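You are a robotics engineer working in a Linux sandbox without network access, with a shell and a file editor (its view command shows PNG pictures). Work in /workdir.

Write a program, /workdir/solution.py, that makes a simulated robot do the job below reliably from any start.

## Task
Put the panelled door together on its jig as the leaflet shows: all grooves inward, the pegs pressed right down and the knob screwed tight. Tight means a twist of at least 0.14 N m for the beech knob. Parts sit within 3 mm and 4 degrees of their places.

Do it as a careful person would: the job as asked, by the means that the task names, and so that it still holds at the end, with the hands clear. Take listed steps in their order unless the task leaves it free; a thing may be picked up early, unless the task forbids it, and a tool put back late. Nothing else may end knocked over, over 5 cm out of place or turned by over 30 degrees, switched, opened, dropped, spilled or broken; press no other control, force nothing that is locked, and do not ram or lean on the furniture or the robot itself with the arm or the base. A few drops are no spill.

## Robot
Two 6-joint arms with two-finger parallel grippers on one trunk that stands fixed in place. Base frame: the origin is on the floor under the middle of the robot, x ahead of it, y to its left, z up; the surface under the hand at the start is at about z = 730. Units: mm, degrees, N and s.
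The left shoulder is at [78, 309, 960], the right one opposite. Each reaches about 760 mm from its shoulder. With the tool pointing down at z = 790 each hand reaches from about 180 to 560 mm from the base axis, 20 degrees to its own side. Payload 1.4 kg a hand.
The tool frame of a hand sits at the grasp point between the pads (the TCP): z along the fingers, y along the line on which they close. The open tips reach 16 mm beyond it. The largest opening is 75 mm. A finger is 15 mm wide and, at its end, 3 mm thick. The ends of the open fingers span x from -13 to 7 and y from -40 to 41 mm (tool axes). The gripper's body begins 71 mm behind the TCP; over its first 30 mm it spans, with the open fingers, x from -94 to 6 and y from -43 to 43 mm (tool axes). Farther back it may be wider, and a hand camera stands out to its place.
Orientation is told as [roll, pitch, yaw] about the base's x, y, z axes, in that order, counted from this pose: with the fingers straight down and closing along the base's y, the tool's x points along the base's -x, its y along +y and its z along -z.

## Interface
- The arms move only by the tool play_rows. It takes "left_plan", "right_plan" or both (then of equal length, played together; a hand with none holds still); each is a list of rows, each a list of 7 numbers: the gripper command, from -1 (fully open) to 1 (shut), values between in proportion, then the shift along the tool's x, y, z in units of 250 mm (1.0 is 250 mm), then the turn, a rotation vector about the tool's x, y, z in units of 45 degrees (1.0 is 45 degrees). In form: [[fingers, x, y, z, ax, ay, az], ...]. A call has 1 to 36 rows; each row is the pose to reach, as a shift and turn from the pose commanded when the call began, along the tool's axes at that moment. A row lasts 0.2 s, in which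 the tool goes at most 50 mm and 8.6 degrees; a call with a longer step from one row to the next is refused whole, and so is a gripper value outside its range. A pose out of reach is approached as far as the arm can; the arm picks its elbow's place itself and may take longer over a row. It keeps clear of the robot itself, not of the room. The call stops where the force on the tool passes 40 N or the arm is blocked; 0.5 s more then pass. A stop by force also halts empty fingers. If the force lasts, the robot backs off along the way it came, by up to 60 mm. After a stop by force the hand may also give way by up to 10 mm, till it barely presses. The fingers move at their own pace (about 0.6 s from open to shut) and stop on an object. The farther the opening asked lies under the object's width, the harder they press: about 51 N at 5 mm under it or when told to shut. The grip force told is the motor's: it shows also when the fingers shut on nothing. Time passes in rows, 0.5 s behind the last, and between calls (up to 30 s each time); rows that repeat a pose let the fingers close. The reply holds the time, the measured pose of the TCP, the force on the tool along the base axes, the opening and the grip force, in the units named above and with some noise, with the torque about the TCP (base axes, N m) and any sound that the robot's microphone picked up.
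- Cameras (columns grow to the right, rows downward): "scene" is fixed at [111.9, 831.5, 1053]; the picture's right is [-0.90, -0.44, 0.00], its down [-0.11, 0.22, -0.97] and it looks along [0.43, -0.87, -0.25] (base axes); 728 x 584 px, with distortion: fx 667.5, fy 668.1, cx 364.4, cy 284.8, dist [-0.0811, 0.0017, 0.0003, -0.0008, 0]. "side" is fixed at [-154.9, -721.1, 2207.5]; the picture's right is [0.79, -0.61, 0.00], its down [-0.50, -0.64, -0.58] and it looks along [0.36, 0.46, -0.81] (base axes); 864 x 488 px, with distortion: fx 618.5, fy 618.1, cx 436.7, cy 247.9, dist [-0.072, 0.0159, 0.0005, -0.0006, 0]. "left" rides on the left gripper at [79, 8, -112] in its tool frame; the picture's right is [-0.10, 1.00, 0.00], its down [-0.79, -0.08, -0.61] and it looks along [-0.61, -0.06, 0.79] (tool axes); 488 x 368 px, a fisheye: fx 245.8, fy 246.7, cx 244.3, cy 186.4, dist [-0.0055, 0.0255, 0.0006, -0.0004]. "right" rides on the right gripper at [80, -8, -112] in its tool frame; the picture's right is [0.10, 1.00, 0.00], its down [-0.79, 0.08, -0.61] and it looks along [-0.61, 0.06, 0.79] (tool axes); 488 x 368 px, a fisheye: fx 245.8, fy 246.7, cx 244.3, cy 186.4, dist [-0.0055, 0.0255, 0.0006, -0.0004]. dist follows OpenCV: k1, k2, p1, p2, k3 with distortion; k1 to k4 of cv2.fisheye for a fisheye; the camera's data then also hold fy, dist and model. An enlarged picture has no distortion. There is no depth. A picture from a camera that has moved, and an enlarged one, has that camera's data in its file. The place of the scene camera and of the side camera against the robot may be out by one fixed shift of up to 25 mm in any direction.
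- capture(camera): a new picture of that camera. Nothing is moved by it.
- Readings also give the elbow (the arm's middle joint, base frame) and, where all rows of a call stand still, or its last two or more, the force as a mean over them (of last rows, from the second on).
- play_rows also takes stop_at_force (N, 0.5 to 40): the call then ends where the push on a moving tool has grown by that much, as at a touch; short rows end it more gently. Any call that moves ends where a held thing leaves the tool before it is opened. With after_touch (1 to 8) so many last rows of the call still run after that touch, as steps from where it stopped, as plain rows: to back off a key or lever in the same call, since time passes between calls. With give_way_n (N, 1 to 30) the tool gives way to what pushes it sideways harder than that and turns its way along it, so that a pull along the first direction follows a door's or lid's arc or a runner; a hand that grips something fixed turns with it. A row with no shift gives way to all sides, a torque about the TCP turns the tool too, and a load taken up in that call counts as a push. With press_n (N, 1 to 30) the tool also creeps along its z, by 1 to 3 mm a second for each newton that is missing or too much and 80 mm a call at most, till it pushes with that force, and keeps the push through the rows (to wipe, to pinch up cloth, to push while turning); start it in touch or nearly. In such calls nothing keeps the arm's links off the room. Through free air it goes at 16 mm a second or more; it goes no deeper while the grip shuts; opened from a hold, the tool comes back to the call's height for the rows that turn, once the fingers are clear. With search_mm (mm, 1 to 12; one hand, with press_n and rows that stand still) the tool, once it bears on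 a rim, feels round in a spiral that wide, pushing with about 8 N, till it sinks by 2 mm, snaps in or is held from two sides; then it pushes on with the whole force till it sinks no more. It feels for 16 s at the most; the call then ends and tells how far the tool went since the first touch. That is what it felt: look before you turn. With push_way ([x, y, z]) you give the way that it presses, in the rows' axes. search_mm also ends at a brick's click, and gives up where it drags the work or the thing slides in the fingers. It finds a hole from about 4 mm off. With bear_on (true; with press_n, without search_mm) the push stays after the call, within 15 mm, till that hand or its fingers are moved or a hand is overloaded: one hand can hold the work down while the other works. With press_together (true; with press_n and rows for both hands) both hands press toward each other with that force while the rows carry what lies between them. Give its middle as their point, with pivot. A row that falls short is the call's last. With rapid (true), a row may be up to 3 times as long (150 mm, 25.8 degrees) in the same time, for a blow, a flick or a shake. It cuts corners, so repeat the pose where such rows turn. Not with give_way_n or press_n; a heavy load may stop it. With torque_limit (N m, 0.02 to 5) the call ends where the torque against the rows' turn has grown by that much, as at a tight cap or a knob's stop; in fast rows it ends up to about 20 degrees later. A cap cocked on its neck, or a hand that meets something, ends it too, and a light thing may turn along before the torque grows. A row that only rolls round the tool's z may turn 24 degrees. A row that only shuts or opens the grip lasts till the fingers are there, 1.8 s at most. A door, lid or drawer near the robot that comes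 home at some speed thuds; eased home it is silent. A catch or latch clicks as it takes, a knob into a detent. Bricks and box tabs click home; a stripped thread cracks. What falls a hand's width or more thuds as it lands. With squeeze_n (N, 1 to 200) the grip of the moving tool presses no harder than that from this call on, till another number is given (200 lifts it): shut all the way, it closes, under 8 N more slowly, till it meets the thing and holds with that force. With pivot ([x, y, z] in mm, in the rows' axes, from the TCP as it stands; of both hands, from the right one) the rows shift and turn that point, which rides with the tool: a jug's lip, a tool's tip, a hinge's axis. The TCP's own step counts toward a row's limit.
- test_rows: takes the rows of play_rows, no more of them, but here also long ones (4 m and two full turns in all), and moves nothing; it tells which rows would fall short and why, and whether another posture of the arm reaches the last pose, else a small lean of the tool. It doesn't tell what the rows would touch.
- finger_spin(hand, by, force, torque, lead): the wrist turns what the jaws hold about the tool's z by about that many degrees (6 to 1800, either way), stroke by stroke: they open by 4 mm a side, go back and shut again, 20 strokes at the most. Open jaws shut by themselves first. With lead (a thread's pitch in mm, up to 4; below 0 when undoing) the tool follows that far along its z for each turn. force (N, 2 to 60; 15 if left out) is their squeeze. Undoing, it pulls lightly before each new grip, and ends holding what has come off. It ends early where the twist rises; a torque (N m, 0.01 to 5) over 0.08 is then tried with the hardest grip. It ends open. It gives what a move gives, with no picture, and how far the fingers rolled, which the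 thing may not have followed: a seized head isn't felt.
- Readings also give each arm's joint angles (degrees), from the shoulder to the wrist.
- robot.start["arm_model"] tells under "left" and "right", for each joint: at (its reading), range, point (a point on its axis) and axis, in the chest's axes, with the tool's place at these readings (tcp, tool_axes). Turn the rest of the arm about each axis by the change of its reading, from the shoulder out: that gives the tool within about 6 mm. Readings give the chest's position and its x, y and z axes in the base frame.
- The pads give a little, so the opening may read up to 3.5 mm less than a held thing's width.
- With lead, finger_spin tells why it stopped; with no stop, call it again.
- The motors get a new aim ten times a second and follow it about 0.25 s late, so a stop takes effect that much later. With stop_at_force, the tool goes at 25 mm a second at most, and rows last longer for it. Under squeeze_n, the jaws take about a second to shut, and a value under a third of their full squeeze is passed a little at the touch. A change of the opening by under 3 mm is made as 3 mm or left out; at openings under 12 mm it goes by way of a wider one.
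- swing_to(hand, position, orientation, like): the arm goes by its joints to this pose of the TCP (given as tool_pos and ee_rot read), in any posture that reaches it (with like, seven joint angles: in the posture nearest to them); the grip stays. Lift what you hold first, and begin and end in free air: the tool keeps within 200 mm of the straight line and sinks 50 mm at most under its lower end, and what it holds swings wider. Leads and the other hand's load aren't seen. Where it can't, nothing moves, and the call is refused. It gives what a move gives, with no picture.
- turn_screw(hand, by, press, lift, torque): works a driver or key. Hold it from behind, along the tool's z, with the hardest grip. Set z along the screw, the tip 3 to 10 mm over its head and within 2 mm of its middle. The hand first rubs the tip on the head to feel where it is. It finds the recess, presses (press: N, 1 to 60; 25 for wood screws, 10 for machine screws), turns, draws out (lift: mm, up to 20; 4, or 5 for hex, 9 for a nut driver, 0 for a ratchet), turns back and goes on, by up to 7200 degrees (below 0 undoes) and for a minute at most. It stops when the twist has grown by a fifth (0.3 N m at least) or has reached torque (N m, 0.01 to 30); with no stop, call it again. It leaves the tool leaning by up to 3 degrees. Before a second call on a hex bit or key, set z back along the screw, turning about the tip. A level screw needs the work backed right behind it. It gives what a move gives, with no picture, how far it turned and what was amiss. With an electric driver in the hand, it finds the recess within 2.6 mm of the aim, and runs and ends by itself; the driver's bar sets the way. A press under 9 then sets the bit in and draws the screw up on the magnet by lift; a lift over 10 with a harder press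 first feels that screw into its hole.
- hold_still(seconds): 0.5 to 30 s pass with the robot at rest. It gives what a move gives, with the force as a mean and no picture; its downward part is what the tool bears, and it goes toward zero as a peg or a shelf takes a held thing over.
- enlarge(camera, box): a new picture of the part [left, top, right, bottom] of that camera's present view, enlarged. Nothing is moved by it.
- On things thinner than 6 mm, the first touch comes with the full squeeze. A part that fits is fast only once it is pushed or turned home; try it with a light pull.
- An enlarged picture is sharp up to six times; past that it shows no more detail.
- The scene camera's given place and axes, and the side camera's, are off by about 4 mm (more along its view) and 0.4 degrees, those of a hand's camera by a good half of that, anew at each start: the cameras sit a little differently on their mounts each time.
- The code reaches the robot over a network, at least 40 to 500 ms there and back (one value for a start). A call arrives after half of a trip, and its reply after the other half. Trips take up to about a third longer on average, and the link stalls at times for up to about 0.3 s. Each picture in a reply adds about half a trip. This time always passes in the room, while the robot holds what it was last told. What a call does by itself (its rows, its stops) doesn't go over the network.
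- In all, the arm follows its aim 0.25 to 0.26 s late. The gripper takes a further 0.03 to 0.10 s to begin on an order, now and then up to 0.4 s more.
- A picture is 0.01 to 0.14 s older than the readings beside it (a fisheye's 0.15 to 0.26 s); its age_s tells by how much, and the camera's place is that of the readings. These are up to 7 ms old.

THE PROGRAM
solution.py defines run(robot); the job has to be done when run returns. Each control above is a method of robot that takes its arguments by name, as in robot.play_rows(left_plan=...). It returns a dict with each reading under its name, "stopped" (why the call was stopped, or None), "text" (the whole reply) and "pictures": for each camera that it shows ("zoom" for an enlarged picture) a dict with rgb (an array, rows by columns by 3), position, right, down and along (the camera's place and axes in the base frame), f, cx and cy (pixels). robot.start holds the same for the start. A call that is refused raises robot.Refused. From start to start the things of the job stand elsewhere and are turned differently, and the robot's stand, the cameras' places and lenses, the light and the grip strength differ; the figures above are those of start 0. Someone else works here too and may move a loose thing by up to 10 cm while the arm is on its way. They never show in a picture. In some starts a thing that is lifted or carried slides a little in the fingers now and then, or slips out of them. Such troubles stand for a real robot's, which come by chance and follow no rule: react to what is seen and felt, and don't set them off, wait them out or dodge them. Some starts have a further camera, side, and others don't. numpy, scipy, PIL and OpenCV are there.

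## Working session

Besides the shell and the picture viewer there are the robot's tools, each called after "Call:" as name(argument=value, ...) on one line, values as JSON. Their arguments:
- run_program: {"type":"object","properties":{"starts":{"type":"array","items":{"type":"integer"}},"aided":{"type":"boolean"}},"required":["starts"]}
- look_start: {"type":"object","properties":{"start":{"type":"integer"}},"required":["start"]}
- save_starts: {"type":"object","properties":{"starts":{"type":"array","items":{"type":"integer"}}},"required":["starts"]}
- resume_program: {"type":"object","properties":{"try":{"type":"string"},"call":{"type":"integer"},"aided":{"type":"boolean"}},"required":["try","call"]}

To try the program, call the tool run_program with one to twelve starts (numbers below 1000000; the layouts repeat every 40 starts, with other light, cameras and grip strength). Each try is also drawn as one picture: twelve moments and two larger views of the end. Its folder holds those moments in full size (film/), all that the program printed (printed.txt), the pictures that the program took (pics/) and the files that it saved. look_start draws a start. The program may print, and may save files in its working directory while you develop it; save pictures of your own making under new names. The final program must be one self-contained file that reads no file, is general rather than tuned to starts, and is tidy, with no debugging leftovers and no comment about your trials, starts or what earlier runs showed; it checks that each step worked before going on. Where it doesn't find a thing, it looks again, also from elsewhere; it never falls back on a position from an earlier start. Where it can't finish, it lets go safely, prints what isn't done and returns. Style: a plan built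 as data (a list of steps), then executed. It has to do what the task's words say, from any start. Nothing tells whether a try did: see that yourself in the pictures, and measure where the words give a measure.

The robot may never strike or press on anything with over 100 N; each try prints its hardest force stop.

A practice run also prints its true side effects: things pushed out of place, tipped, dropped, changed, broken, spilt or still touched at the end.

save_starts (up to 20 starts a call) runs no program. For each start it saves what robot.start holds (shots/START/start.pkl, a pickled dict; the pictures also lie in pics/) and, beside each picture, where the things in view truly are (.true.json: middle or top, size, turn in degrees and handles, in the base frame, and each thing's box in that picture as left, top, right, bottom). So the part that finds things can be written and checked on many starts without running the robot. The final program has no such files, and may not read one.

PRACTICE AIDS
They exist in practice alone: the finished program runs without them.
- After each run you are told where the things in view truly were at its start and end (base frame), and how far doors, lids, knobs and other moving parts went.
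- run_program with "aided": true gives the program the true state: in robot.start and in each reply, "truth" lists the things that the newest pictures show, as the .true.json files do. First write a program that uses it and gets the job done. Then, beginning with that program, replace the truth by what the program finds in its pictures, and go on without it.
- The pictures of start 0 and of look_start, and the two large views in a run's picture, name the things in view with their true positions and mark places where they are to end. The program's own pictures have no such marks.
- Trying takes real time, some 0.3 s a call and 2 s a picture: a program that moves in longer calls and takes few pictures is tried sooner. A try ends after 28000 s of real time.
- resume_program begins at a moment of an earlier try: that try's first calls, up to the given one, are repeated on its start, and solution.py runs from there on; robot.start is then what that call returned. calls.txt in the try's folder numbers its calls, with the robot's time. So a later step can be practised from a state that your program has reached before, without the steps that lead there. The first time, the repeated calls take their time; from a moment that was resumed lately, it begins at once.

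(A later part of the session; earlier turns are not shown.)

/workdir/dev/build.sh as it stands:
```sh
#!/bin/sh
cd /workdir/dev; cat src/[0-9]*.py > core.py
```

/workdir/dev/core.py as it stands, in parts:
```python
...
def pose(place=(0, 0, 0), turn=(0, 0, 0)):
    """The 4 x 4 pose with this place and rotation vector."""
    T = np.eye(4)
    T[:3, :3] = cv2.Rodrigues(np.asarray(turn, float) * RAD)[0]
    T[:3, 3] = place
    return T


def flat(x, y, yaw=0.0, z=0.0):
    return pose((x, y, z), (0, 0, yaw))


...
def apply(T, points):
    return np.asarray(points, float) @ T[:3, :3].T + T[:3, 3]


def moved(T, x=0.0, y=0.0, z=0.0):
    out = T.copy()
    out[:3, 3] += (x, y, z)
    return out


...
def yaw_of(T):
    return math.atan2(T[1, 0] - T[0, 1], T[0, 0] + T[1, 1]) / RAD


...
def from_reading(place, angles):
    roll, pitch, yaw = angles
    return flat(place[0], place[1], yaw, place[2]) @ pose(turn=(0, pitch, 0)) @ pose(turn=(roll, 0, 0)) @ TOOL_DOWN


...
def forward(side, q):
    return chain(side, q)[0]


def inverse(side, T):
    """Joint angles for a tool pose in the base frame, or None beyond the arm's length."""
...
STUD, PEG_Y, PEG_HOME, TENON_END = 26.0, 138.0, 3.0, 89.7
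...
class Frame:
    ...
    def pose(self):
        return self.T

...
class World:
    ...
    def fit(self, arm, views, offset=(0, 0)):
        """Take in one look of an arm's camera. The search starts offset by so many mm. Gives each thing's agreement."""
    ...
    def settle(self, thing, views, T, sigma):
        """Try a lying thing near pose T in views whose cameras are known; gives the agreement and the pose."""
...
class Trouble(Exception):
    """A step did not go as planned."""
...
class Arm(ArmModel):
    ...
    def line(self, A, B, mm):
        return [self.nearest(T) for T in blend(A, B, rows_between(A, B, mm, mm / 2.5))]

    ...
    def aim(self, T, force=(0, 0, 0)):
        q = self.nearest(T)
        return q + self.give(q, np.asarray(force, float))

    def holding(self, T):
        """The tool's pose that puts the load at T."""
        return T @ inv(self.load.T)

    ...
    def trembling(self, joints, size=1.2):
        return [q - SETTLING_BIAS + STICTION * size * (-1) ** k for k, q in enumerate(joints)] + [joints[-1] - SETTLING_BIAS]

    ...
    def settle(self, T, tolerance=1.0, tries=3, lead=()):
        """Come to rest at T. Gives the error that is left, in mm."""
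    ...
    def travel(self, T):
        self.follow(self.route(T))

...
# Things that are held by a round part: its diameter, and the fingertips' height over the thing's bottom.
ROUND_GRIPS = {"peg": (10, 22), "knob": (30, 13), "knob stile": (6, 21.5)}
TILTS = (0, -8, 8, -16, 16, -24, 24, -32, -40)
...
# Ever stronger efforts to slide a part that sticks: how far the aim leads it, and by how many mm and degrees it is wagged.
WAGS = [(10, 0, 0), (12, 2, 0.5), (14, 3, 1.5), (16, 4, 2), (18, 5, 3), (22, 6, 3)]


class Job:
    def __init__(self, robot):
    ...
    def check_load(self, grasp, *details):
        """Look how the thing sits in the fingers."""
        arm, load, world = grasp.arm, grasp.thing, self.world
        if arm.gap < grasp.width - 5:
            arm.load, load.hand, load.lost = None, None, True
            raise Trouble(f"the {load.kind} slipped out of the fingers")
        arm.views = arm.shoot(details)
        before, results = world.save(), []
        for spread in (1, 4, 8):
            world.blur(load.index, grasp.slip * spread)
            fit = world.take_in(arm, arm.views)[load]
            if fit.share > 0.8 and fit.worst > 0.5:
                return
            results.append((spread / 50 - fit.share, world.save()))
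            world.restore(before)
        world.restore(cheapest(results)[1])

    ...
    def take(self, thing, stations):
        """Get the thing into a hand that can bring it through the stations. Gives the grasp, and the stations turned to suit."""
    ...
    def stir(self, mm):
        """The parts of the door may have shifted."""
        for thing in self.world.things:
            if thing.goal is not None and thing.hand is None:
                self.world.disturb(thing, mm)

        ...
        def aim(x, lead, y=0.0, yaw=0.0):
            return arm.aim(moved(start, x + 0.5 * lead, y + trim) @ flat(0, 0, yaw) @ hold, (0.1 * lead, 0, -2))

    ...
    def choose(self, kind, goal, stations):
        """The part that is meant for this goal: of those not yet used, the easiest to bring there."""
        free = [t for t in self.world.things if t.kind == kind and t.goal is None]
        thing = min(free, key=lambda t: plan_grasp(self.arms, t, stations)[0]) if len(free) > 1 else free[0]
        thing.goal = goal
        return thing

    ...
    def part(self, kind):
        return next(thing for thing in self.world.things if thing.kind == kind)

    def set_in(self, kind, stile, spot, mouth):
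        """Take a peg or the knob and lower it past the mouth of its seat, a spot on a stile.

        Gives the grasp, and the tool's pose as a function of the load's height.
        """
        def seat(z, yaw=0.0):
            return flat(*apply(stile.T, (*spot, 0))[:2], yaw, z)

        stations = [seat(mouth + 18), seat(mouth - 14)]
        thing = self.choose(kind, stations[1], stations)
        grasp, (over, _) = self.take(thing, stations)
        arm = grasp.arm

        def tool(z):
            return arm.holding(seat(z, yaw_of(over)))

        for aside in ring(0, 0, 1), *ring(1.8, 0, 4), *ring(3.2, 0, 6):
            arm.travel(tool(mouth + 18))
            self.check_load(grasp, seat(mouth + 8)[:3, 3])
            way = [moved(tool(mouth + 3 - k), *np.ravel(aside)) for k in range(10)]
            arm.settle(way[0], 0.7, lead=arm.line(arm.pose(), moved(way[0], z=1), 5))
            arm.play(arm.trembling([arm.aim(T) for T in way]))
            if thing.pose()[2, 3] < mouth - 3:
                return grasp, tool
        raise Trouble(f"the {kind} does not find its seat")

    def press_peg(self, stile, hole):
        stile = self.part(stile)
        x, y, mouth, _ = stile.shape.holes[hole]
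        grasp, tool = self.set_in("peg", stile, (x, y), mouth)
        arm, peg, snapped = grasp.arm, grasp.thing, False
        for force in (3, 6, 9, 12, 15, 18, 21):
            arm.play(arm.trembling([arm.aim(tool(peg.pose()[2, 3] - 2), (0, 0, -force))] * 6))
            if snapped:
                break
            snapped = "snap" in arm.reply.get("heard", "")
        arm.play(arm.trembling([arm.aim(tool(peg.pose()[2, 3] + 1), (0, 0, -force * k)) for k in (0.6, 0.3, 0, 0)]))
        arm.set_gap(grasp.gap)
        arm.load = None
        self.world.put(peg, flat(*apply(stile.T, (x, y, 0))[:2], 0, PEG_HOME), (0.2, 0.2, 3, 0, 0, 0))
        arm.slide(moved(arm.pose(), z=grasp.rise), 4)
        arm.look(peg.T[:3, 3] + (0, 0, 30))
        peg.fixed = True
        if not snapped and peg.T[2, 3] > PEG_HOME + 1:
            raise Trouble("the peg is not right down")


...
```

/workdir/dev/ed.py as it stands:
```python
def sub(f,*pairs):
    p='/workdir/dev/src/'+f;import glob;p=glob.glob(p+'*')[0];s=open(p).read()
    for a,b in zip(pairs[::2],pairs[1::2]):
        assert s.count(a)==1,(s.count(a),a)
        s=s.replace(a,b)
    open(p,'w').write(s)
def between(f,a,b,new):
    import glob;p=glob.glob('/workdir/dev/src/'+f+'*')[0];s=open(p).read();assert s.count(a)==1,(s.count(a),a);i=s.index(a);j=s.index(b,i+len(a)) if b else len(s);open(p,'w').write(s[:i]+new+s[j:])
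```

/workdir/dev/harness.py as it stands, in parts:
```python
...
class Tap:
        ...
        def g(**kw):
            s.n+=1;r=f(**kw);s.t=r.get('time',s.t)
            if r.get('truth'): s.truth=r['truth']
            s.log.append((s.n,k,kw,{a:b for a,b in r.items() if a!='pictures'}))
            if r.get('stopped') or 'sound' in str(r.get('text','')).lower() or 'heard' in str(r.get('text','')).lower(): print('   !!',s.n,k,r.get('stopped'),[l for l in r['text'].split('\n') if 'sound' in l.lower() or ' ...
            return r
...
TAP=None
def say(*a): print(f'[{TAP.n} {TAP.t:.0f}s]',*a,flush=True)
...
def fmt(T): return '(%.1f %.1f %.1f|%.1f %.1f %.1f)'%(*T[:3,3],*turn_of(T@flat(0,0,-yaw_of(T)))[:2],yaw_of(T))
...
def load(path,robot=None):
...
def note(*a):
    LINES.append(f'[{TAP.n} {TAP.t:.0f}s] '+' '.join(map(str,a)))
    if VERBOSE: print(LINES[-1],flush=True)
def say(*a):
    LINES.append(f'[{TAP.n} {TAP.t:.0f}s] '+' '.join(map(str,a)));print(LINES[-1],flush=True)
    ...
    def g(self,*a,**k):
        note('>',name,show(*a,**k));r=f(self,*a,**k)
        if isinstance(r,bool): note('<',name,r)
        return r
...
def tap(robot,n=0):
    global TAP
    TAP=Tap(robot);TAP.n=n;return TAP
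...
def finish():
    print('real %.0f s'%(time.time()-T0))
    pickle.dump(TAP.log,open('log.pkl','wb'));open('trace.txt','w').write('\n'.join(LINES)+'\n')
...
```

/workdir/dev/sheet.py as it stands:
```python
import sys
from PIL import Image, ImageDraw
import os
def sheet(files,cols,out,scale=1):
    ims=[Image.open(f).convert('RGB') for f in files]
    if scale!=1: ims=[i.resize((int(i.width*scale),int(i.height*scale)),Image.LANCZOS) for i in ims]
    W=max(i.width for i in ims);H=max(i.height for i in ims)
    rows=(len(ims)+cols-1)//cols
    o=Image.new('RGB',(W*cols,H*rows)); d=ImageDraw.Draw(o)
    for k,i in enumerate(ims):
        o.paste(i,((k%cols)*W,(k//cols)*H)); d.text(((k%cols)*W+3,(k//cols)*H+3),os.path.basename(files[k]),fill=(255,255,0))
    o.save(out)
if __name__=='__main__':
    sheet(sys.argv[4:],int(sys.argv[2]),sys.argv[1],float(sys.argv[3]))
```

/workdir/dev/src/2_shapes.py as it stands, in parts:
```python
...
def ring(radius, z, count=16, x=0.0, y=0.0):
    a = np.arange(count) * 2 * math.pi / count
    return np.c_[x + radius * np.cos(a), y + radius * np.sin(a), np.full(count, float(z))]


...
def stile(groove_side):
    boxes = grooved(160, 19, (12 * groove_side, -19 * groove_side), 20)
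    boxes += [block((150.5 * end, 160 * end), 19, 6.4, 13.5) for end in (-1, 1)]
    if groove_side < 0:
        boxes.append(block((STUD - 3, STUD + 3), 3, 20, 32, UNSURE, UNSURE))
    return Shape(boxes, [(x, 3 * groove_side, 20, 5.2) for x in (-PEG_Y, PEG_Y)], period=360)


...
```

```bash
cd /workdir; cat runs/024_start8/trace.txt | cut -c1-230; python3 - <<'E'
import pickle
L=pickle.load(open('runs/024_start8/log.pkl','rb'))
for n,k,kw,r in L:
    if k=='play_rows' and (583<n<594 or 630<n<642 or n>655):
        a='left' if 'left_plan' in kw else 'right'
        print(n,len(kw[a+'_plan']),r['time'],r[a+'_tool_pos'],r[a+'_ee_rot'],r[a+'_ft_force'],r.get('heard',''))
E
```

```text
[542 0s] > pick peg right off0 tilt0
[546 1107s]  look r (-125.3 -204.1 64.1|0.2 0.0 29.6) corr [0.8 0.7 0.1] p:25/0.96/0.9 F(-127.9 -205.1 2.0|0.0 0.0 0.0) [0.3 0.5 0.4] 30.1
[549 1114s] < pick True
[550 1114s]  look r (-125.6 -203.0 63.1|-0.1 -0.1 30.1) corr [1.  0.9 0.1] k:32/0.78/0.6 p:14/1.00/1.0 L(-127.4 -204.2 24.7|-0.1 -0.2 30.2) [-0.5  0.  -0.2] 8.8
[553 1120s]  look r (65.9 -137.2 81.2|-0.2 -0.1 119.5) corr [ 0.  -1.   0.5] j:253/0.78/0.4 p:26/1.00/1.0 p:22/0.73/0.8 L(66.9 -139.3 42.9|-0.6 -0.4 119.5) [-1.1 -1.1  0.3] 8.8
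[560 1134s]  look r (65.7 -133.6 72.6|0.2 0.7 120.2) corr [-1.   0.7 -0.2] j:245/0.78/0.4 p:27/1.00/1.0 p:23/0.74/0.8 L(66.2 -135.4 34.3|-0.4 0.2 120.2) [ 1.4  1.4 -0.9] 8.8
[567 1148s]  look r (64.7 -135.9 71.9|0.2 1.1 119.9) corr [ 0.2 -0.2 -0.1] j:256/0.75/0.3 p:25/1.00/1.0 p:23/0.74/0.8 L(64.9 -137.7 33.7|-0.4 0.5 120.0) [-0.7 -0.5 -0.3] 8.8
[574 1162s]  look r (64.9 -133.5 76.1|0.3 0.9 120.0) corr [-0.5  0.8  0.3] j:255/0.76/0.3 lm:31/0.77/0.6 p:31/1.00/1.0 p:23/0.74/0.8 L(65.3 -135.2 37.9|-0.4 0.3 120.1) [-0.9 -0.6  0. ] 8.8
[581 1176s]  look r (66.4 -133.9 76.3|0.6 0.6 119.8) corr [-0.1  0.1 -0.1] j:256/0.75/0.3 p:30/1.00/1.0 p:23/0.78/0.9 L(67.1 -135.4 38.2|-0.1 -0.0 120.0) [-0.1  0.6 -0.3] 8.8
[595 1204s]  look r (65.1 -136.2 59.8|-0.3 1.0 119.7) corr [ 0.  -0.2 -0.1] p:36/1.00/1.0 p:25/0.76/0.8 F(65.9 -138.4 4.6|0.0 0.0 0.0) [1.7 0.5 0.1] 29.7
[595 1204s] 10 right peg of the hinge stile (from 542) (65.9 -138.4 4.6|0.0 0.0 0.0)
[595 1204s] > pick peg left off0 tilt8
[600 1223s]  look l (-131.4 -242.1 64.7|-0.2 -8.0 -179.9) corr [-1.  -0.7 -0.9] k:40/0.70/0.4 p:25/1.00/1.0 F(-127.9 -243.1 2.0|0.0 0.0 -0.0) [-0.1 -0.4  0.2] 29.7
[605 1236s] < pick True
[606 1236s]  look l (-132.0 -241.5 63.0|0.1 -7.9 179.8) corr [-0.4  0.  -0.6] k:40/0.80/0.5 p:8/0.50/0.5 L(-129.9 -241.5 21.0|0.1 0.3 179.9) [ 1.  -0.4  0.3] 8.8
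[606 1236s]  look l (-132.0 -241.5 63.0|0.1 -7.9 179.8) corr [-0.4  0.  -0.6] k:40/0.80/0.5 p:11/0.55/1.0 L(-129.6 -241.6 20.7|0.2 0.6 179.8) [ 1.  -0.4  0.3] 8.8
[606 1236s]  look l (-132.0 -241.5 63.0|0.1 -7.9 179.8) corr [-0.4  0.  -0.6] k:40/0.78/0.5 p:25/1.00/1.0 L(-125.6 -243.2 18.5|-1.4 3.0 179.7) [ 1.  -0.4  0.3] 8.8
[610 1248s]  look l (73.0 141.8 85.3|-8.8 6.9 44.7) corr [-0.4 -1.2  0.9] mr:27/0.70/0.4 sm:27/0.52/0.0 p:37/0.46/0.4 L(66.5 136.2 40.2|-0.9 2.3 48.1) [-1.1 -0.8 -0.8] 8.8
[610 1248s]  look l (73.0 141.8 85.3|-8.8 6.9 44.7) corr [-0.4 -1.2  0.9] mr:27/0.70/0.4 sm:27/0.52/0.0 p:37/0.46/0.0 L(67.0 136.3 40.3|-1.9 3.4 44.4) [-1.1 -0.8 -0.8] 8.8
[610 1248s]  look l (73.0 141.8 85.3|-8.8 6.9 44.7) corr [-0.5 -1.3  0.9] mr:27/0.70/0.4 sm:27/0.52/0.0 p:16/1.00/1.0 L(69.2 137.4 45.6|-3.4 5.2 45.3) [-1.1 -0.8 -0.8] 8.8
[616 1261s]  look l (67.4 140.3 76.1|-5.4 2.2 44.3) corr [-0.5  1.   0.4] mr:19/0.68/0.4 p:18/1.00/1.0 L(67.2 138.3 36.2|-0.1 -0.9 44.8) [1.  0.3 0. ] 8.8
[623 1275s]  look l (66.9 140.2 73.6|-5.2 4.0 44.7) corr [-0.1  0.3  0. ] mr:20/0.60/0.2 p:15/1.00/1.0 L(65.5 138.4 33.8|-0.1 0.7 45.4) [ 0.6  0.  -0.5] 8.8
[630 1288s]  look l (67.9 139.7 76.1|-5.0 3.8 44.3) corr [-0.1  0.2  0.3] mr:21/0.67/0.4 p:18/1.00/1.0 L(66.7 138.0 36.4|0.2 0.1 45.3) [ 0.8  0.2 -0.8] 8.8
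[643 1314s]  look l (66.9 139.7 61.9|-5.4 4.2 44.2) corr [-0.2 -0.4  0.2] mr:17/0.65/0.3 p:27/1.00/1.0 F(66.1 138.0 4.2|0.0 0.0 0.0) [ 1.4 -0.5  0.3] 29.7
[643 1314s] 11 left peg of the hinge stile (from 595) (66.1 138.0 4.2|0.0 0.0 0.0)
[643 1314s] > pick peg left off0 tilt-24
[646 1322s]  look l (-128.9 -279.5 68.5|-20.7 -12.2 -60.1) corr [ 0.8  0.6 -0.3] p:22/1.00/1.0 F(-128.0 -281.2 2.0|0.0 0.0 0.0) [-0.3 -0.6  0.1] 29.7
[651 1335s] < pick True
[652 1335s]  look l (-129.8 -280.1 69.1|-21.0 -12.0 -60.2) corr [-0.4 -0.1  1.2] k:18/0.72/0.6 p:12/1.00/1.0 L(-127.1 -285.3 31.9|-0.7 -0.3 -60.1) [-0.1 -1.7  0.6] 8.8
[655 1342s]  look l (-93.6 137.7 74.5|-11.6 -20.1 -30.0) corr [ 1.1 -0.6  0.1] p:41/1.00/1.0 L(-89.3 135.0 37.9|0.6 1.1 -29.9) [ 0.2 -0.4  0.2] 8.8
[671 1373s]  look l (-92.9 137.9 71.8|-12.7 -21.7 -30.5) corr [ 0.   0.3 -0. ] ks:159/0.47/0.4 p:56/1.00/1.0 F(-90.3 137.0 11.3|0.0 0.0 0.0) [ 0.3  0.  -1.4] 29.7
[671 1373s] TROUBLE the peg is not right down
[671 1373s] SNAP 
584 11 1185.8 [499.6, -86.1, 813.8] [0.8, -1.9, 117.4] [-0.6, -0.1, -0.6] 
585 11 1188.5 [499.9, -84.5, 807.1] [0.3, -1.8, 117.8] [-0.8, 0.4, -0.5] 
586 7 1190.5 [498.6, -84.2, 796.2] [1.0, -2.1, 117.7] [1.6, -0.2, 0.5] 
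587 7 1192.5 [497.9, -83.3, 792.5] [1.1, -1.7, 117.8] [-0.6, -0.5, 6.3] 
588 7 1194.6 [498.8, -84.5, 792.0] [0.9, -1.6, 117.7] [1.8, 1.2, 11.0] 
589 7 1196.6 [498.3, -84.7, 790.3] [1.1, -1.3, 117.7] [-1.7, -0.1, 11.6] snap
590 7 1198.6 [497.8, -84.7, 789.5] [1.1, -1.3, 117.6] [-1.9, -0.5, 14.2] 
591 5 1200.2 [499.3, -84.0, 792.8] [0.7, -1.3, 117.5] [0.9, 0.4, 0.8] 
592 2 1201.4 [499.8, -84.1, 792.6] [0.7, -1.3, 117.5] [-1.6, -0.2, 0.1] 
593 8 1203.6 [499.1, -84.5, 811.8] [1.2, -1.2, 117.5] [1.7, 0.5, 0.1] 
631 14 1292.3 [500.1, 190.7, 812.2] [-1.7, 4.0, 43.5] [-1.4, 1.1, -0.4] 
632 11 1295.1 [501.5, 190.9, 810.0] [-2.1, 3.9, 43.5] [-0.8, 0.0, 0.1] 
633 11 1298.0 [499.0, 190.0, 812.3] [-1.7, 4.0, 43.6] [-1.7, -0.3, 0.0] 
634 11 1300.7 [500.9, 189.9, 803.6] [-2.1, 3.7, 43.5] [-1.3, 0.8, -0.7] 
635 7 1302.7 [501.2, 191.5, 795.0] [-1.3, 3.9, 43.5] [-0.7, -0.4, 0.9] 
636 7 1304.7 [501.8, 191.0, 791.5] [-1.6, 4.0, 43.5] [1.1, -0.1, 6.0] 
637 7 1306.6 [501.6, 191.4, 789.7] [-1.8, 4.1, 43.6] [-0.3, 0.9, 7.5] snap
638 7 1308.6 [501.6, 191.6, 789.2] [-1.9, 4.1, 43.8] [-1.2, 0.9, 12.7] 
639 5 1310.2 [502.1, 191.0, 791.9] [-2.0, 4.1, 43.7] [-0.6, 0.2, 0.5] 
640 2 1311.3 [501.7, 191.1, 791.8] [-1.9, 4.2, 43.7] [-0.8, -0.4, 0.6] 
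641 8 1313.5 [501.6, 191.5, 811.4] [-1.8, 4.3, 43.8] [1.4, -0.5, 0.3] 
656 14 1345.9 [340.5, 189.9, 814.8] [1.4, -26.2, -30.3] [-0.1, -0.9, 0.2] 
657 11 1348.7 [339.8, 192.7, 814.2] [1.7, -26.5, -30.3] [0.1, 1.6, 0.0] 
658 11 1351.4 [339.4, 192.7, 812.6] [1.4, -26.2, -30.3] [-0.4, 0.3, -0.4] 
659 11 1354.2 [341.0, 190.4, 806.8] [1.6, -26.8, -30.6] [-1.1, 0.6, 0.4] 
660 7 1356.1 [336.8, 192.4, 802.5] [1.3, -25.4, -30.2] [1.1, 0.3, 1.6] 
661 7 1358.1 [336.4, 192.6, 801.8] [1.3, -25.4, -30.3] [-0.3, 0.2, 7.3] 
662 7 1360.1 [336.1, 192.6, 801.2] [1.1, -25.8, -30.3] [-1.0, -0.2, 10.8] 
663 7 1362.0 [336.0, 191.7, 800.4] [1.0, -25.6, -30.1] [0.0, 0.3, 13.9] 
664 7 1364.0 [335.8, 191.9, 799.7] [0.9, -25.7, -30.1] [-1.2, 0.6, 16.6] 
665 7 1366.0 [335.2, 190.9, 798.3] [0.5, -25.4, -29.9] [-0.8, 1.5, 20.4] 
666 7 1367.9 [334.2, 191.5, 796.3] [0.5, -25.1, -29.9] [-0.7, 0.8, 22.1] 
667 5 1369.5 [339.3, 191.2, 800.2] [1.0, -26.3, -30.2] [-0.6, -0.5, 3.6] 
668 2 1370.7 [342.2, 189.9, 801.4] [1.5, -27.0, -30.5] [-0.2, -0.1, 1.0] 
669 8 1372.8 [343.3, 188.8, 826.3] [1.5, -27.1, -30.7] [0.3, 0.0, -1.4] 
```

```bash
cd /workdir; python3 - <<'E'
import pickle
L=pickle.load(open('runs/024_start8/log.pkl','rb'))
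for n,k,kw,r in L:
    if k=='play_rows' and (550<n<587 or 606<n<636):
        a='left' if 'left_plan' in kw else 'right'
        print(n,len(kw[a+'_plan']),r['time'],r[a+'_tool_pos'],r[a+'_ee_rot'],r[a+'_ft_force'],r.get('heard',''))
E
python3 dev/sheet.py /tmp/s.png 1 0.62 runs/024_start8/look_0553.jpg runs/024_start8/look_0610.jpg runs/024_start8/look_0671.jpg
```

```text
551 23 1119.7 [499.6, -85.0, 832.8] [0.3, -0.9, 117.5] [-1.1, -1.1, 0.3] 
554 15 1123.8 [499.6, -83.2, 814.2] [0.5, -1.7, 117.9] [0.1, 0.3, 1.3] 
555 11 1126.5 [499.7, -81.8, 811.4] [0.3, -1.8, 118.2] [0.2, -1.1, -0.7] 
556 11 1129.4 [500.4, -81.6, 812.1] [0.3, -1.8, 117.9] [1.2, 0.8, -1.1] 
557 11 1132.2 [501.2, -81.9, 809.7] [-0.2, -1.5, 118.0] [-0.9, 0.4, -0.5] 
558 7 1134.1 [500.1, -82.1, 824.7] [0.7, -1.6, 118.0] [1.4, 1.4, -0.9] 
561 14 1138.0 [501.7, -83.3, 813.9] [0.5, -1.6, 117.8] [-0.7, -0.6, 0.0] 
562 11 1140.8 [503.4, -81.9, 814.7] [0.1, -2.0, 117.8] [0.0, 0.0, 0.2] 
563 11 1143.5 [501.9, -84.4, 811.5] [0.5, -1.9, 117.9] [-1.0, -1.0, -0.4] 
564 11 1146.3 [503.9, -82.4, 809.4] [-0.1, -1.7, 117.9] [-1.4, -0.7, 0.7] 
565 7 1148.3 [498.8, -84.3, 824.0] [1.1, -1.8, 117.7] [-0.7, -0.5, -0.3] 
568 13 1151.9 [500.3, -80.6, 811.0] [0.5, -2.0, 117.8] [-0.1, 0.4, -0.1] 
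569 11 1154.8 [500.2, -82.3, 812.3] [0.6, -2.0, 117.7] [0.0, 0.2, -0.7] 
570 11 1157.5 [499.8, -81.3, 816.6] [0.5, -1.8, 117.8] [-0.1, 0.4, -0.2] 
571 11 1160.3 [501.0, -81.8, 809.5] [0.1, -1.5, 117.8] [-1.1, -1.1, 0.5] 
572 7 1162.3 [499.4, -82.9, 828.1] [0.8, -1.7, 117.7] [-0.9, -0.6, 0.0] 
575 14 1166.1 [498.5, -84.1, 812.6] [0.7, -1.9, 117.6] [-1.2, -0.3, -0.2] 
576 11 1168.9 [499.1, -83.6, 811.1] [0.3, -1.9, 117.8] [0.8, 1.2, 0.6] 
577 11 1171.7 [498.5, -84.8, 814.6] [0.4, -2.0, 117.5] [-2.5, -1.2, -0.3] 
578 11 1174.4 [500.3, -83.4, 809.5] [-0.1, -1.7, 117.6] [0.1, -0.5, -0.1] 
579 7 1176.4 [501.1, -83.1, 828.2] [0.4, -1.8, 117.6] [-0.1, 0.6, -0.3] 
582 14 1180.2 [500.3, -85.9, 812.5] [0.6, -1.9, 117.5] [-1.1, -0.3, -0.6] 
583 11 1183.0 [502.3, -83.5, 814.9] [-0.1, -1.8, 117.9] [2.1, 1.2, -0.3] 
584 11 1185.8 [499.6, -86.1, 813.8] [0.8, -1.9, 117.4] [-0.6, -0.1, -0.6] 
585 11 1188.5 [499.9, -84.5, 807.1] [0.3, -1.8, 117.8] [-0.8, 0.4, -0.5] 
586 7 1190.5 [498.6, -84.2, 796.2] [1.0, -2.1, 117.7] [1.6, -0.2, 0.5] 
607 36 1244.5 [469.9, 113.2, 837.5] [-3.1, 3.0, -10.3] [3.7, -1.4, -0.3] 
608 16 1248.2 [507.0, 194.9, 834.3] [-2.1, 8.6, 44.3] [-1.1, -0.8, -0.8] 
611 16 1253.1 [500.2, 192.9, 811.4] [-3.1, 2.8, 43.9] [-1.0, -0.1, 0.6] 
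612 11 1255.8 [501.5, 192.6, 812.8] [-3.5, 2.6, 43.8] [-1.0, -0.8, -0.8] 
613 11 1258.6 [502.1, 191.2, 809.0] [-4.0, 2.6, 43.9] [-1.3, 0.3, 0.5] 
614 7 1260.6 [502.4, 192.0, 825.8] [-3.2, 2.8, 43.9] [1.0, 0.3, 0.0] 
617 14 1264.4 [505.0, 190.3, 814.0] [-2.6, 3.6, 43.9] [-0.2, 0.3, 0.0] 
618 11 1267.2 [504.3, 191.5, 810.7] [-2.4, 3.3, 44.2] [0.2, 0.7, -0.3] 
619 11 1269.9 [503.7, 192.4, 811.3] [-2.2, 3.4, 44.0] [0.5, -0.7, -0.2] 
620 11 1272.7 [505.4, 191.3, 809.1] [-2.8, 3.7, 44.0] [1.2, 0.8, 3.3] 
621 7 1274.7 [501.7, 191.4, 823.0] [-1.7, 4.0, 44.2] [0.6, 0.0, -0.5] 
624 13 1278.3 [502.7, 191.5, 812.4] [-2.1, 3.6, 43.8] [-2.4, 0.5, 0.1] 
625 11 1281.0 [502.1, 194.0, 810.9] [-1.9, 3.5, 43.8] [-1.0, 0.0, 0.3] 
626 11 1283.8 [503.2, 192.7, 813.3] [-2.1, 3.3, 43.8] [-1.4, -0.1, 0.2] 
627 11 1286.6 [504.7, 191.9, 809.0] [-2.7, 3.3, 43.5] [-1.4, 1.3, 1.6] 
628 7 1288.5 [502.5, 191.2, 825.6] [-1.7, 3.8, 43.9] [0.8, 0.2, -0.8] 
631 14 1292.3 [500.1, 190.7, 812.2] [-1.7, 4.0, 43.5] [-1.4, 1.1, -0.4] 
632 11 1295.1 [501.5, 190.9, 810.0] [-2.1, 3.9, 43.5] [-0.8, 0.0, 0.1] 
633 11 1298.0 [499.0, 190.0, 812.3] [-1.7, 4.0, 43.6] [-1.7, -0.3, 0.0] 
634 11 1300.7 [500.9, 189.9, 803.6] [-2.1, 3.7, 43.5] [-1.3, 0.8, -0.7] 
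635 7 1302.7 [501.2, 191.5, 795.0] [-1.3, 3.9, 43.5] [-0.7, -0.4, 0.9] 
```

View /tmp/s.png

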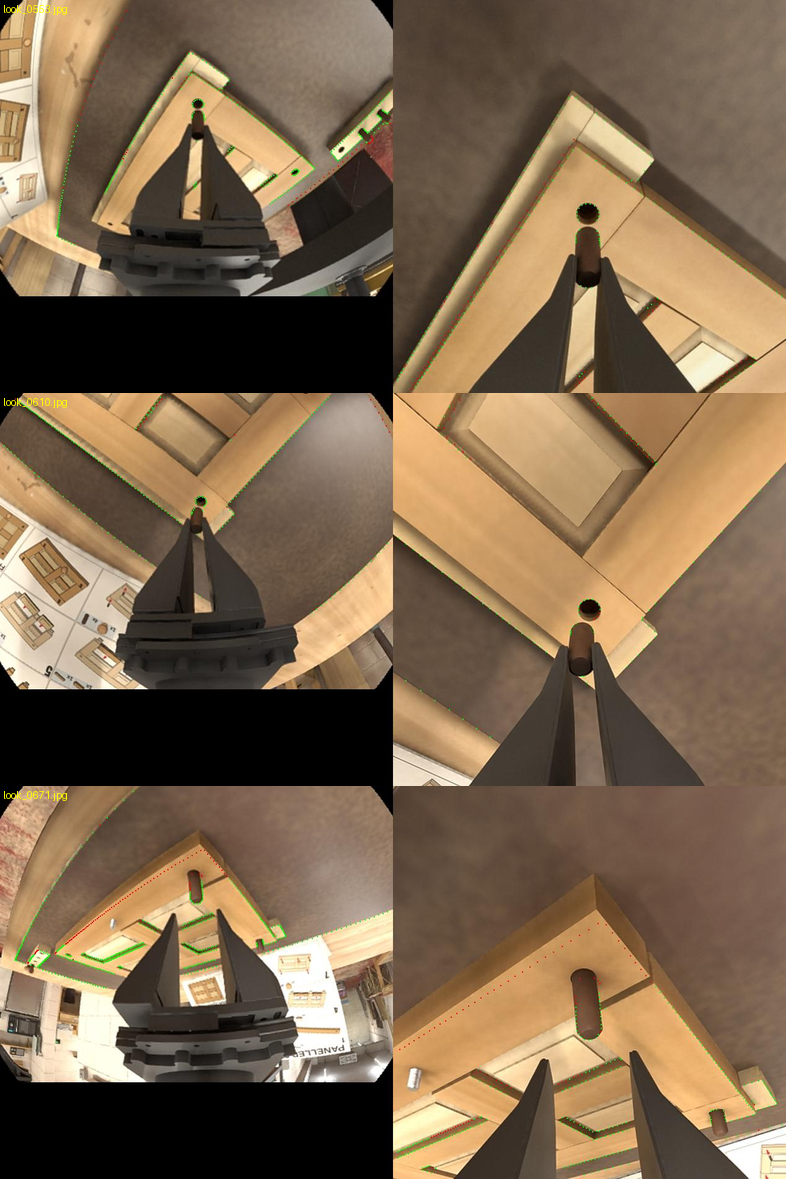

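```bash
cd /workdir; cat > /tmp/ja.py <<'E'
import sys;sys.path.insert(0,'/workdir/dev')
from harness import *
run,snapf,lo,hi=sys.argv[1],sys.argv[2],int(sys.argv[3]),int(sys.argv[4])
job=load(snapf);cmd={a.name:a.command for a in job.arms}
for n,k,kw,r in pickle.load(open(f'/workdir/runs/{run}/log.pkl','rb')):
    if k!='play_rows': continue
    a='left' if 'left_plan' in kw else 'right';s=1 if a=='left' else -1
    rows=np.array(kw[a+'_plan']);P=[cmd[a]@pose(x[1:4]*250,x[4:]*45) for x in rows];cmd[a]=P[-1]
    q=inverse(s,from_reading(r[a+'_tool_pos'],r[a+'_ee_rot']));qa=inverse(s,P[-1])
    if lo<=n<=hi: print(n,a[0],len(rows),'aim',qa.round(2),'q-aim',(q-qa).round(2),(forward(s,q)-P[-1])[:3,3].round(1))
E
OMP_NUM_THREADS=1 python3 /tmp/ja.py 024_start8 runs/020_start8/snap_542.pkl 551 635
```

```text
551 r 23 aim [ 31.05  57.12  54.18  69.07  89.   -86.91] q-aim [-0.15 -0.32 -0.2   0.4   0.08  0.3 ] [ 0.5 -1.4  3.6]
554 r 15 aim [ 30.93  58.12  55.68  66.3   88.36 -87.02] q-aim [-0.12 -0.01 -0.04  0.36 -0.09 -0.09] [-0.7 -1.3  0.2]
555 r 11 aim [ 30.97  58.14  55.82  66.01  88.38 -87.01] q-aim [-0.06  0.04  0.3  -0.1  -0.19 -0.29] [-0.9 -0.5 -1.8]
556 r 11 aim [ 30.95  58.12  55.62  66.25  88.46 -86.87] q-aim [-0.06  0.32 -0.13  0.03 -0.27 -0.15] [-0.3  0.1 -2.2]
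557 r 11 aim [ 30.9   58.66  56.71  64.76  88.34 -87.04] q-aim [ 0.02 -0.57  0.03  0.13  0.17 -0.04] [0.9 0.1 4.6]
558 r 7 aim [ 30.89  57.33  53.71  69.09  88.34 -87.05] q-aim [ 0.03  0.84 -0.58  0.23  0.03 -0.05] [-0.2  0.1 -4.4]
561 r 14 aim [ 30.61  58.69  54.49  66.87  88.25 -87.1 ] q-aim [ 0.1   0.04  0.06  0.27  0.13 -0.01] [-1.5 -0.4 -0.4]
562 r 11 aim [ 30.51  58.69  54.56  66.64  88.11 -87.15] q-aim [ 0.11  0.12 -0.41  0.4  -0.11 -0.03] [-0.5  1.1  0.7]
563 r 11 aim [ 30.47  58.62  54.91  66.48  88.24 -87.15] q-aim [ 0.01  0.06  0.22  0.11 -0.16 -0.28] [-1.6 -0.3 -1.6]
564 r 11 aim [ 30.63  59.22  55.55  65.33  88.2  -87.15] q-aim [ 0.01 -0.33 -0.31  0.35  0.1  -0.11] [1.  0.3 4.1]
565 r 7 aim [ 30.73  57.42  53.46  69.22  88.2  -87.05] q-aim [-0.03  0.63  0.02  0.25 -0.06  0.01] [-2.2 -1.4 -5.3]
568 r 13 aim [ 30.9   58.59  54.66  66.95  88.08 -86.85] q-aim [ 0.02  0.31  0.16 -0.28 -0.11 -0.04] [-0.6  0.2 -3.3]
569 r 11 aim [ 30.86  58.39  54.65  67.12  88.12 -86.88] q-aim [-0.1   0.28  0.3  -0.25 -0.15 -0.09] [-0.8 -1.  -3.7]
570 r 11 aim [ 30.92  58.35  54.55  67.14  88.15 -86.86] q-aim [ 0.03  0.    0.05  0.3   0.02 -0.01] [-1.4 -0.6 -0.2]
571 r 11 aim [ 30.9   59.13  55.7   65.36  88.08 -86.87] q-aim [ 0.04 -0.63  0.3   0.15  0.42  0.  ] [ 0.1 -1.   4.2]
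572 r 7 aim [ 30.71  57.53  53.23  69.44  88.07 -87.06] q-aim [ 0.13  0.34 -0.34  0.5   0.18  0.18] [-1.5 -0.2 -1.2]
575 r 14 aim [ 30.73  57.8   56.26  66.11  88.15 -86.87] q-aim [-0.03  0.26 -0.19  0.35 -0.08 -0.04] [-1.1 -0.6 -1.4]
576 r 11 aim [ 30.72  57.63  56.5   65.83  88.16 -86.9 ] q-aim [ 0.01  0.19  0.37 -0.31 -0.08 -0.18] [-0.9 -0.2 -3.2]
577 r 11 aim [ 30.68  57.63  56.18  66.21  88.16 -86.81] q-aim [-0.08 -0.19  0.58 -0.12 -0.18 -0.1 ] [-1.6 -1.1 -1.1]
578 r 11 aim [ 30.76  58.34  57.27  64.57  88.1  -86.9 ] q-aim [-0.01 -0.53  0.01  0.14  0.21  0.06] [ 1.  -0.2  4.4]
579 r 7 aim [ 30.64  57.51  53.33  69.35  88.1  -87.02] q-aim [ 0.05  0.27 -0.29  0.14  0.09  0.1 ] [ 0.   0.2 -0.9]
582 r 14 aim [ 30.49  57.97  55.9   66.29  88.18 -87.07] q-aim [-0.07  0.19  0.01  0.15 -0.1  -0.03] [-0.8 -0.8 -1.6]
583 r 11 aim [ 30.5   57.86  56.01  66.15  88.2  -87.11] q-aim [ 0.09  0.09 -0.24 -0.05  0.   -0.2 ] [0.8 1.4 0.3]
584 r 11 aim [ 30.39  57.89  56.21  66.25  88.14 -87.  ] q-aim [ 0.04  0.25 -0.58  0.67 -0.08  0.01] [-0.8  0.2  0.4]
585 r 11 aim [ 30.5   58.53  56.92  64.73  88.15 -87.11] q-aim [ 0.13 -0.37  0.26  0.15  0.04 -0.07] [-1.2  0.4  2. ]
586 r 7 aim [ 30.68  59.76  56.8   65.12  87.54 -86.93] q-aim [-0.06 -0.28  0.33 -0.84  0.31 -0.18] [3.1 0.1 1. ]
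587 r 7 aim [ 30.69  61.52  58.43  63.23  86.94 -86.93] q-aim [ 0.19 -1.67 -1.09  0.58  1.31 -0.02] [ 8.6  2.6 18.9]
588 r 7 aim [ 30.7   62.81  59.28  62.59  86.33 -86.93] q-aim [ 0.05 -3.09 -1.54  0.77  2.02 -0.05] [15.9  3.  32.4]
589 r 7 aim [ 30.7   63.85  59.84  62.48  85.73 -86.93] q-aim [ 0.16 -3.88 -2.15  0.88  2.92  0.06] [21.9  4.6 41.4]
590 r 7 aim [ 30.7   65.    60.51  62.18  85.12 -86.93] q-aim [ 0.18 -5.07 -2.53  0.95  3.52  0.19] [28.3  6.6 52.3]
591 r 5 aim [ 30.69  59.77  57.71  62.7   88.14 -86.93] q-aim [ 0.18 -0.09 -0.06  0.59  0.52  0.29] [-1.8 -1.   1.4]
592 r 2 aim [ 30.69  59.77  57.71  62.7   88.14 -86.93] q-aim [ 0.14  0.04 -0.26  0.66  0.52  0.25] [-1.3 -1.1  1.2]
593 r 8 aim [ 30.87  58.25  54.71  67.55  88.72 -86.61] q-aim [-0.01  0.74 -0.09 -0.02  0.01 -0.05] [-1.  -0.8 -5.6]
596 r 31 aim [-26.44   2.    98.05  80.14  89.33 -23.24] q-aim [ 0.4   0.18 -0.01 -0.07  0.25  0.3 ] [ 1.   0.8 -0.6]
597 l 2 aim [-23.78   2.05  97.78  78.27  91.8  -24.71] q-aim [ 0.05  0.11 -0.11  0.22 -0.05 -0.04] [-0.2 -0.5  0.1]
598 l 36 aim [  70.4    65.59   40.83   67.9    98.97 -108.  ] q-aim [-0.13 -1.41  0.91 -0.49 -0.34  0.33] [ 0.6 -0.8  8.3]
599 l 6 aim [  71.65   66.07   40.38   68.1    98.76 -108.93] q-aim [-0.04  0.05 -0.2   0.07 -0.06  0.19] [ 0.4 -0.1  0.4]
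601 l 15 aim [  71.58   67.     43.85   63.68   98.86 -108.92] q-aim [ 0.02  0.9  -0.77  0.63 -0.2   0.12] [-1.2  1.3 -5.1]
602 l 11 aim [  71.53   66.38   44.49   63.2    98.96 -109.06] q-aim [ 0.04  0.38 -0.24 -0.04 -0.27 -0.15] [-1.  -0.8 -2.6]
603 l 11 aim [  71.51   66.56   44.31   63.53   99.04 -108.91] q-aim [ 0.08  0.21 -0.05  0.06 -0.08 -0.12] [-1.1  0.1 -1.8]
604 l 2 aim [  71.51   66.56   44.31   63.53   99.04 -108.91] q-aim [ 0.05  0.35 -0.97  0.49 -0.19 -0.  ] [-0.5 -1.8  1.1]
605 l 6 aim [  71.57   65.93   40.5    68.08   98.83 -108.94] q-aim [ 0.06  0.3  -0.22  0.16 -0.15 -0.02] [-1.  -0.  -1.9]
607 l 36 aim [21.69 60.24 45.55 75.83 85.75 12.07] q-aim [ 0.33  0.72  0.23 -0.27  0.6  -0.34] [-1.7  0.  -6.7]
608 l 16 aim [ 5.97 59.82 50.18 73.58 82.16 50.37] q-aim [ 0.18  0.18 -0.47  0.59 -0.13 -0.03] [-1.  -1.7  0.9]
611 l 16 aim [ 7.77 53.24 65.76 59.75 85.93 51.89] q-aim [ 0.03  0.22  0.21  0.13 -0.04 -0.1 ] [-2.3  0.  -2.4]
612 l 11 aim [ 7.71 53.1  65.72 59.62 85.92 51.9 ] q-aim [ 0.07  0.13  0.31 -0.01 -0.13 -0.2 ] [-2.2 -0.5 -2.1]
613 l 11 aim [ 7.84 53.87 66.6  58.28 85.9  51.9 ] q-aim [-0.02 -0.6   0.27  0.04 -0.42 -0.02] [-0.2 -1.   3.8]
614 l 7 aim [ 7.83 52.18 64.13 62.45 85.9  51.89] q-aim [ 0.01  0.82 -0.69  0.32 -0.08 -0.04] [ 0.2 -0.3 -3.3]
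617 l 14 aim [ 7.89 55.6  61.57 62.88 85.81 52.04] q-aim [ 0.03  0.14 -0.34  0.34 -0.25 -0.15] [-0.2 -0.8  0.6]
618 l 11 aim [ 7.84 55.51 61.91 62.61 85.95 52.09] q-aim [ 0.05  0.08  0.28 -0.26 -0.02  0.06] [-0.6 -0.4 -1.8]
619 l 11 aim [ 7.8  55.54 61.58 62.95 85.83 51.95] q-aim [ 0.02  0.13  0.35 -0.18  0.14 -0.08] [-1.5  0.5 -2.5]
620 l 11 aim [ 7.88 56.22 62.46 61.41 85.81 52.04] q-aim [-0.16 -0.2  -0.6   0.8  -0.45 -0.24] [0.4 0.  4.6]
621 l 7 aim [ 7.89 54.12 60.84 65.15 85.81 52.06] q-aim [ 0.02  1.15 -0.76  0.62 -0.01  0.07] [-1.4 -0.  -5.5]
624 l 13 aim [ 7.81 55.42 61.88 63.09 85.98 51.66] q-aim [ 0.11  0.23 -0.12  0.09 -0.11  0.11] [-0.5 -1.2 -1.1]
625 l 11 aim [ 7.7  55.28 62.08 62.99 86.01 51.52] q-aim [ 0.    0.32  0.1  -0.07  0.06  0.02] [-1.   0.3 -2.9]
626 l 11 aim [ 7.74 55.17 61.98 63.07 85.91 51.55] q-aim [ 0.11  0.27 -0.11  0.02  0.2   0.15] [-0.3 -0.3 -1.8]
627 l 11 aim [ 7.8  56.06 62.77 61.58 85.97 51.67] q-aim [ 0.01 -0.34 -0.4   0.29 -0.23 -0.28] [ 1.5 -0.8  4.4]
628 l 7 aim [ 8.   54.52 60.08 65.8  85.96 51.88] q-aim [-0.01  0.76 -0.66  0.51  0.    0.03] [-0.6  0.2 -3. ]
631 l 14 aim [ 8.01 55.52 61.86 63.36 85.81 51.61] q-aim [ 0.04  0.2  -0.11  0.33  0.   -0.03] [-1.3 -0.1 -0.9]
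632 l 11 aim [ 7.95 55.4  62.05 63.1  85.76 51.58] q-aim [ 0.    0.41  0.02 -0.19 -0.12 -0.08] [-0.5 -0.3 -3.2]
633 l 11 aim [ 7.96 55.22 62.01 63.38 85.84 51.6 ] q-aim [ 0.2   0.18  0.31  0.04 -0.03  0.17] [-2.5 -1.4 -2.5]
634 l 11 aim [ 8.01 56.16 62.74 61.87 85.81 51.61] q-aim [ 0.13 -0.16  0.45 -0.4  -0.02  0.07] [-0.5 -1.  -0.6]
635 l 7 aim [ 7.98 57.73 62.43 61.55 86.54 51.56] q-aim [ 0.07 -0.16 -0.19  0.05 -0.4  -0.  ] [ 1.  -1.9  2.3]
```

```bash
cd /workdir; python3 - <<'E'
import sys;sys.path.insert(0,'dev')
from ed import *
between('7','    def set_in(self','    def press_peg(','''    def sink(self, arm, tool, mouth, bottom, bias):
        """Lower the load lightly toward the height bottom, rubbing in ever wider circles where it meets a rim.

        Once it is past the mouth, the aim lies so many mm toward the fence, which keeps the joint closed.
        """
        stalls, lead = 0, 0.0
        while stalls < len(RUBS):
            was, (reach, radius) = arm.load.pose()[2, 3], RUBS[stalls]
            if was < bottom:
                return True
            aside = np.array([bias * (was < mouth - 1.5), 0, 0])
            path = np.r_[np.zeros((1, 3)), ring(radius / 2, 0, 3), ring(radius, 0, 9), np.zeros((1, 3))] if stalls else np.zeros((7, 3))
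            arm.play(arm.trembling([arm.aim(moved(tool(was - min(reach, lead + 2 * k + 2)), *(p + aside))) for k, p in enumerate(path)], 1.4))
            now = arm.load.pose()[2, 3]
            stalls, lead = 0 if now < was - 1.5 else stalls + 1, reach - (was - now)
        return False

    def set_in(self, kind, stile, spot, mouth, bottom):
        """Take a peg or the knob and lower it into its seat, a spot on a stile.

        Gives the grasp, and the tool's pose as a function of the load's height.
        """
        def seat(z, yaw=0.0):
            return flat(*apply(stile.T, (*spot, 0))[:2], yaw, z)

        stations = [seat(mouth + 18), seat(mouth - 14)]
        thing = self.choose(kind, stations[1], stations)
        grasp, (over, _) = self.take(thing, stations)
        arm = grasp.arm

        def tool(z):
            return arm.holding(seat(z, yaw_of(over)))

        for _ in range(3):
            arm.travel(tool(mouth + 18))
            self.check_load(grasp, seat(mouth + 8)[:3, 3])
            arm.settle(tool(mouth + 4), tries=1, lead=arm.line(arm.pose(), tool(mouth + 5), 5))
            if self.sink(arm, tool, mouth, bottom, 5 * (stile.kind == "knob stile")):
                return grasp, tool
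        raise Trouble(f"the {kind} does not find its seat")

''')
sub('7','''(22, 6, 3)]
''','''(22, 6, 3)]
# Ever stronger efforts to find a hole: how far the aim lies below the load, and the radius of the circle that it rubs.
RUBS = [(9, 0), (8, 3), (8, 5), (9, 7), (11, 5), (12, 8)]
''','self.set_in("peg", stile, (x, y), mouth)','self.set_in("peg", stile, (x, y), mouth, PEG_HOME + 4)',
'''            if fit.share > 0.8 and fit.worst > 0.5:
                return''','''            if fit.share > 0.8 and fit.worst > 0.5 or fit.count < 25 and spread == 1:
                return''')
sub('6','"peg": (10, 22)','"peg": (10, 23)')
E
sh dev/build.sh
cat > solution.py <<'E'
import sys;sys.path.insert(0,'/workdir/dev')
from harness import *
import harness
def run(robot):
    r=tap(robot,542);job=load('/workdir/runs/020_start8/snap_542.pkl',r);W=job.world
    try:
        for a in job.arms: a.idle=False
        ks,hs=job.part('knob stile'),job.part('hinge stile')
        def seat(s,z,yaw=0): return flat(*apply(s.T,s.shape.holes[0][:3])[:2],yaw,z)
        st=[seat(hs,38),seat(hs,6),seat(ks,38),seat(ks,6)]
        t=job.choose('peg',st[1],st);g,st=job.take(t,st);a=g.arm;say(a.name,g.tilt,yaw_of(st[0]))
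        play=a.play
        def p(*x,**k):
            play(*x,**k);note('     ',(t.pose()[:3,3]-seat(s,0)[:3,3]).round(1),a.reply[a.name+'_ft_force'])
        a.play=p
        for s in (hs,ks):
          for off in ((0,0),(3,0),(0,3),(-3,0),(0,-3)):
            tool=lambda z:moved(a.holding(seat(s,z,yaw_of(st[0]))),*(off if t.pose()[2,3]>18 else (0,0)))
            a.travel(tool(38));job.stir(.5);job.check_load(g,seat(s,28)[:3,3])
            a.settle(tool(24),tries=1,lead=a.line(a.pose(),tool(25),5));n=harness.TAP.n
            ok=job.sink(a,tool,20,9,5*(s is ks));say(s.kind,off,ok,harness.TAP.n-n,fmt(s.T),fmt(t.T))
    finally: finish()
E
```

```text
(no output)
```

Call:
resume_program(try="020_start8", call=542)

```text
start 8: the program ran to its end; ended at 1379 s after 112 calls; force stops 0; side effects: door peg0 is still touched; picture: runs/025_start8/film.png
truly, at the start (base frame, mm): knob stile middle [582.0, 55.0, 766.0], turned -90.0 degrees; end rail middle [497.0, 277.0, 760.0], turned -90.0 degrees; end rail middle [497.0, 417.0, 760.0], turned -90.0 degrees; middle rail middle [497.0, 347.0, 760.0], turned -90.0 degrees; long muntin middle [359.0, 345.0, 760.0], turned -90.0 degrees; short muntin middle [297.0, 325.0, 760.0], turned -90.0 degrees; long panel middle [563.0, -230.0, 759.0], turned -90.0 degrees; short panel middle [387.0, -177.0, 759.0], turned -90.0 degrees; long panel middle [476.0, -230.0, 759.0], turned -90.0 degrees; short panel middle [387.0, -294.0, 759.0], turned -90.0 degrees; walnut peg middle [307.0, -150.0, 769.0], turned -90.0 degrees; walnut peg middle [307.0, -188.0, 769.0], turned -90.0 degrees; walnut peg middle [307.0, -226.0, 769.0], turned -90.0 degrees; walnut peg middle [307.0, -264.0, 769.0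], turned -90.0 degrees; beech knob middle [307.0, -317.0, 765.0], turned -90.0 degrees; door jig board middle [435.0, 55.0, 747.0], turned -90.0 degrees
truly, at the end (base frame, mm): knob stile middle [343.0, 55.0, 766.0], turned -90.0 degrees; end rail middle [424.0, -85.0, 760.0], turned -90.0 degrees; end rail middle [424.0, 195.0, 760.0], turned 90.0 degrees; middle rail middle [423.0, 81.0, 760.0], turned -90.0 degrees; long muntin middle [423.0, -1.0, 760.0], turned 90.0 degrees; short muntin middle [423.0, 137.0, 760.0], turned 90.0 degrees; long panel middle [385.0, -1.0, 759.0], turned 90.0 degrees; short panel middle [462.0, 137.0, 759.0], turned -90.0 degrees; long panel middle [461.0, -1.0, 759.0], turned -90.0 degrees; short panel middle [385.0, 137.0, 759.0], turned -90.0 degrees; walnut peg middle [346.0, -83.0, 775.0], turned -3.0 degrees; walnut peg middle [307.0, -188.0, 769.0], turned -90.0 degrees; walnut peg middle [307.0, -226.0, 769.0], turned -90.0 degrees; walnut peg middle [307.0, -264.0, 769.0], turned -90.0 degrees; beech knob middle [307.0, -317.0, 765.0], turned -90.0 degrees; door jig board middle [435.0, 55.0, 747.0], turned -90.0 degrees
[550 1115s] right 0 119.99999999999999
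[561 1147s] hinge stile (0, 0) False 7 (69.2 -0.3 -0.0|0.0 0.0 90.0) (2.2 -0.2 39.3|-19.1 -177.3 -12.3)
[572 1175s] hinge stile (3, 0) False 7 (69.2 -0.3 -0.0|0.0 0.0 90.0) (2.1 -0.0 39.2|-19.5 -177.1 -12.6)
[583 1203s] hinge stile (0, 3) False 7 (69.2 -0.3 -0.0|0.0 0.0 90.0) (1.9 0.1 38.9|-23.2 -176.5 -15.0)
[593 1226s] hinge stile (-3, 0) True 6 (69.2 -0.3 -0.0|0.0 0.0 90.0) (1.8 0.1 38.8|-24.5 -176.4 -15.7)
[604 1255s] hinge stile (0, -3) False 7 (69.2 -0.3 -0.0|0.0 0.0 90.0) (1.6 0.1 38.6|-20.6 -177.3 -13.2)
[615 1284s] knob stile (0, 0) False 7 (-93.2 -0.3 -0.0|0.0 0.0 89.7) (1.3 0.1 38.4|-26.6 -176.6 -17.0)
[626 1313s] knob stile (3, 0) False 7 (-93.0 -0.3 -0.0|0.0 0.0 89.8) (1.2 0.1 38.3|-44.0 -173.6 -28.3)
[637 1341s] knob stile (0, 3) False 7 (-93.0 -0.3 -0.0|0.0 0.0 89.8) (1.1 0.1 38.2|-45.5 -173.2 -29.3)
[648 1369s] knob stile (-3, 0) False 7 (-92.9 -0.3 -0.0|0.0 0.0 89.8) (1.1 0.1 38.2|-55.1 -170.4 -35.6)
[654 1379s] knob stile (0, -3) True 2 (-92.9 -0.4 0.0|0.0 0.0 89.9) (0.9 0.2 38.0|-64.7 -166.8 -42.1)
real 557 s
```

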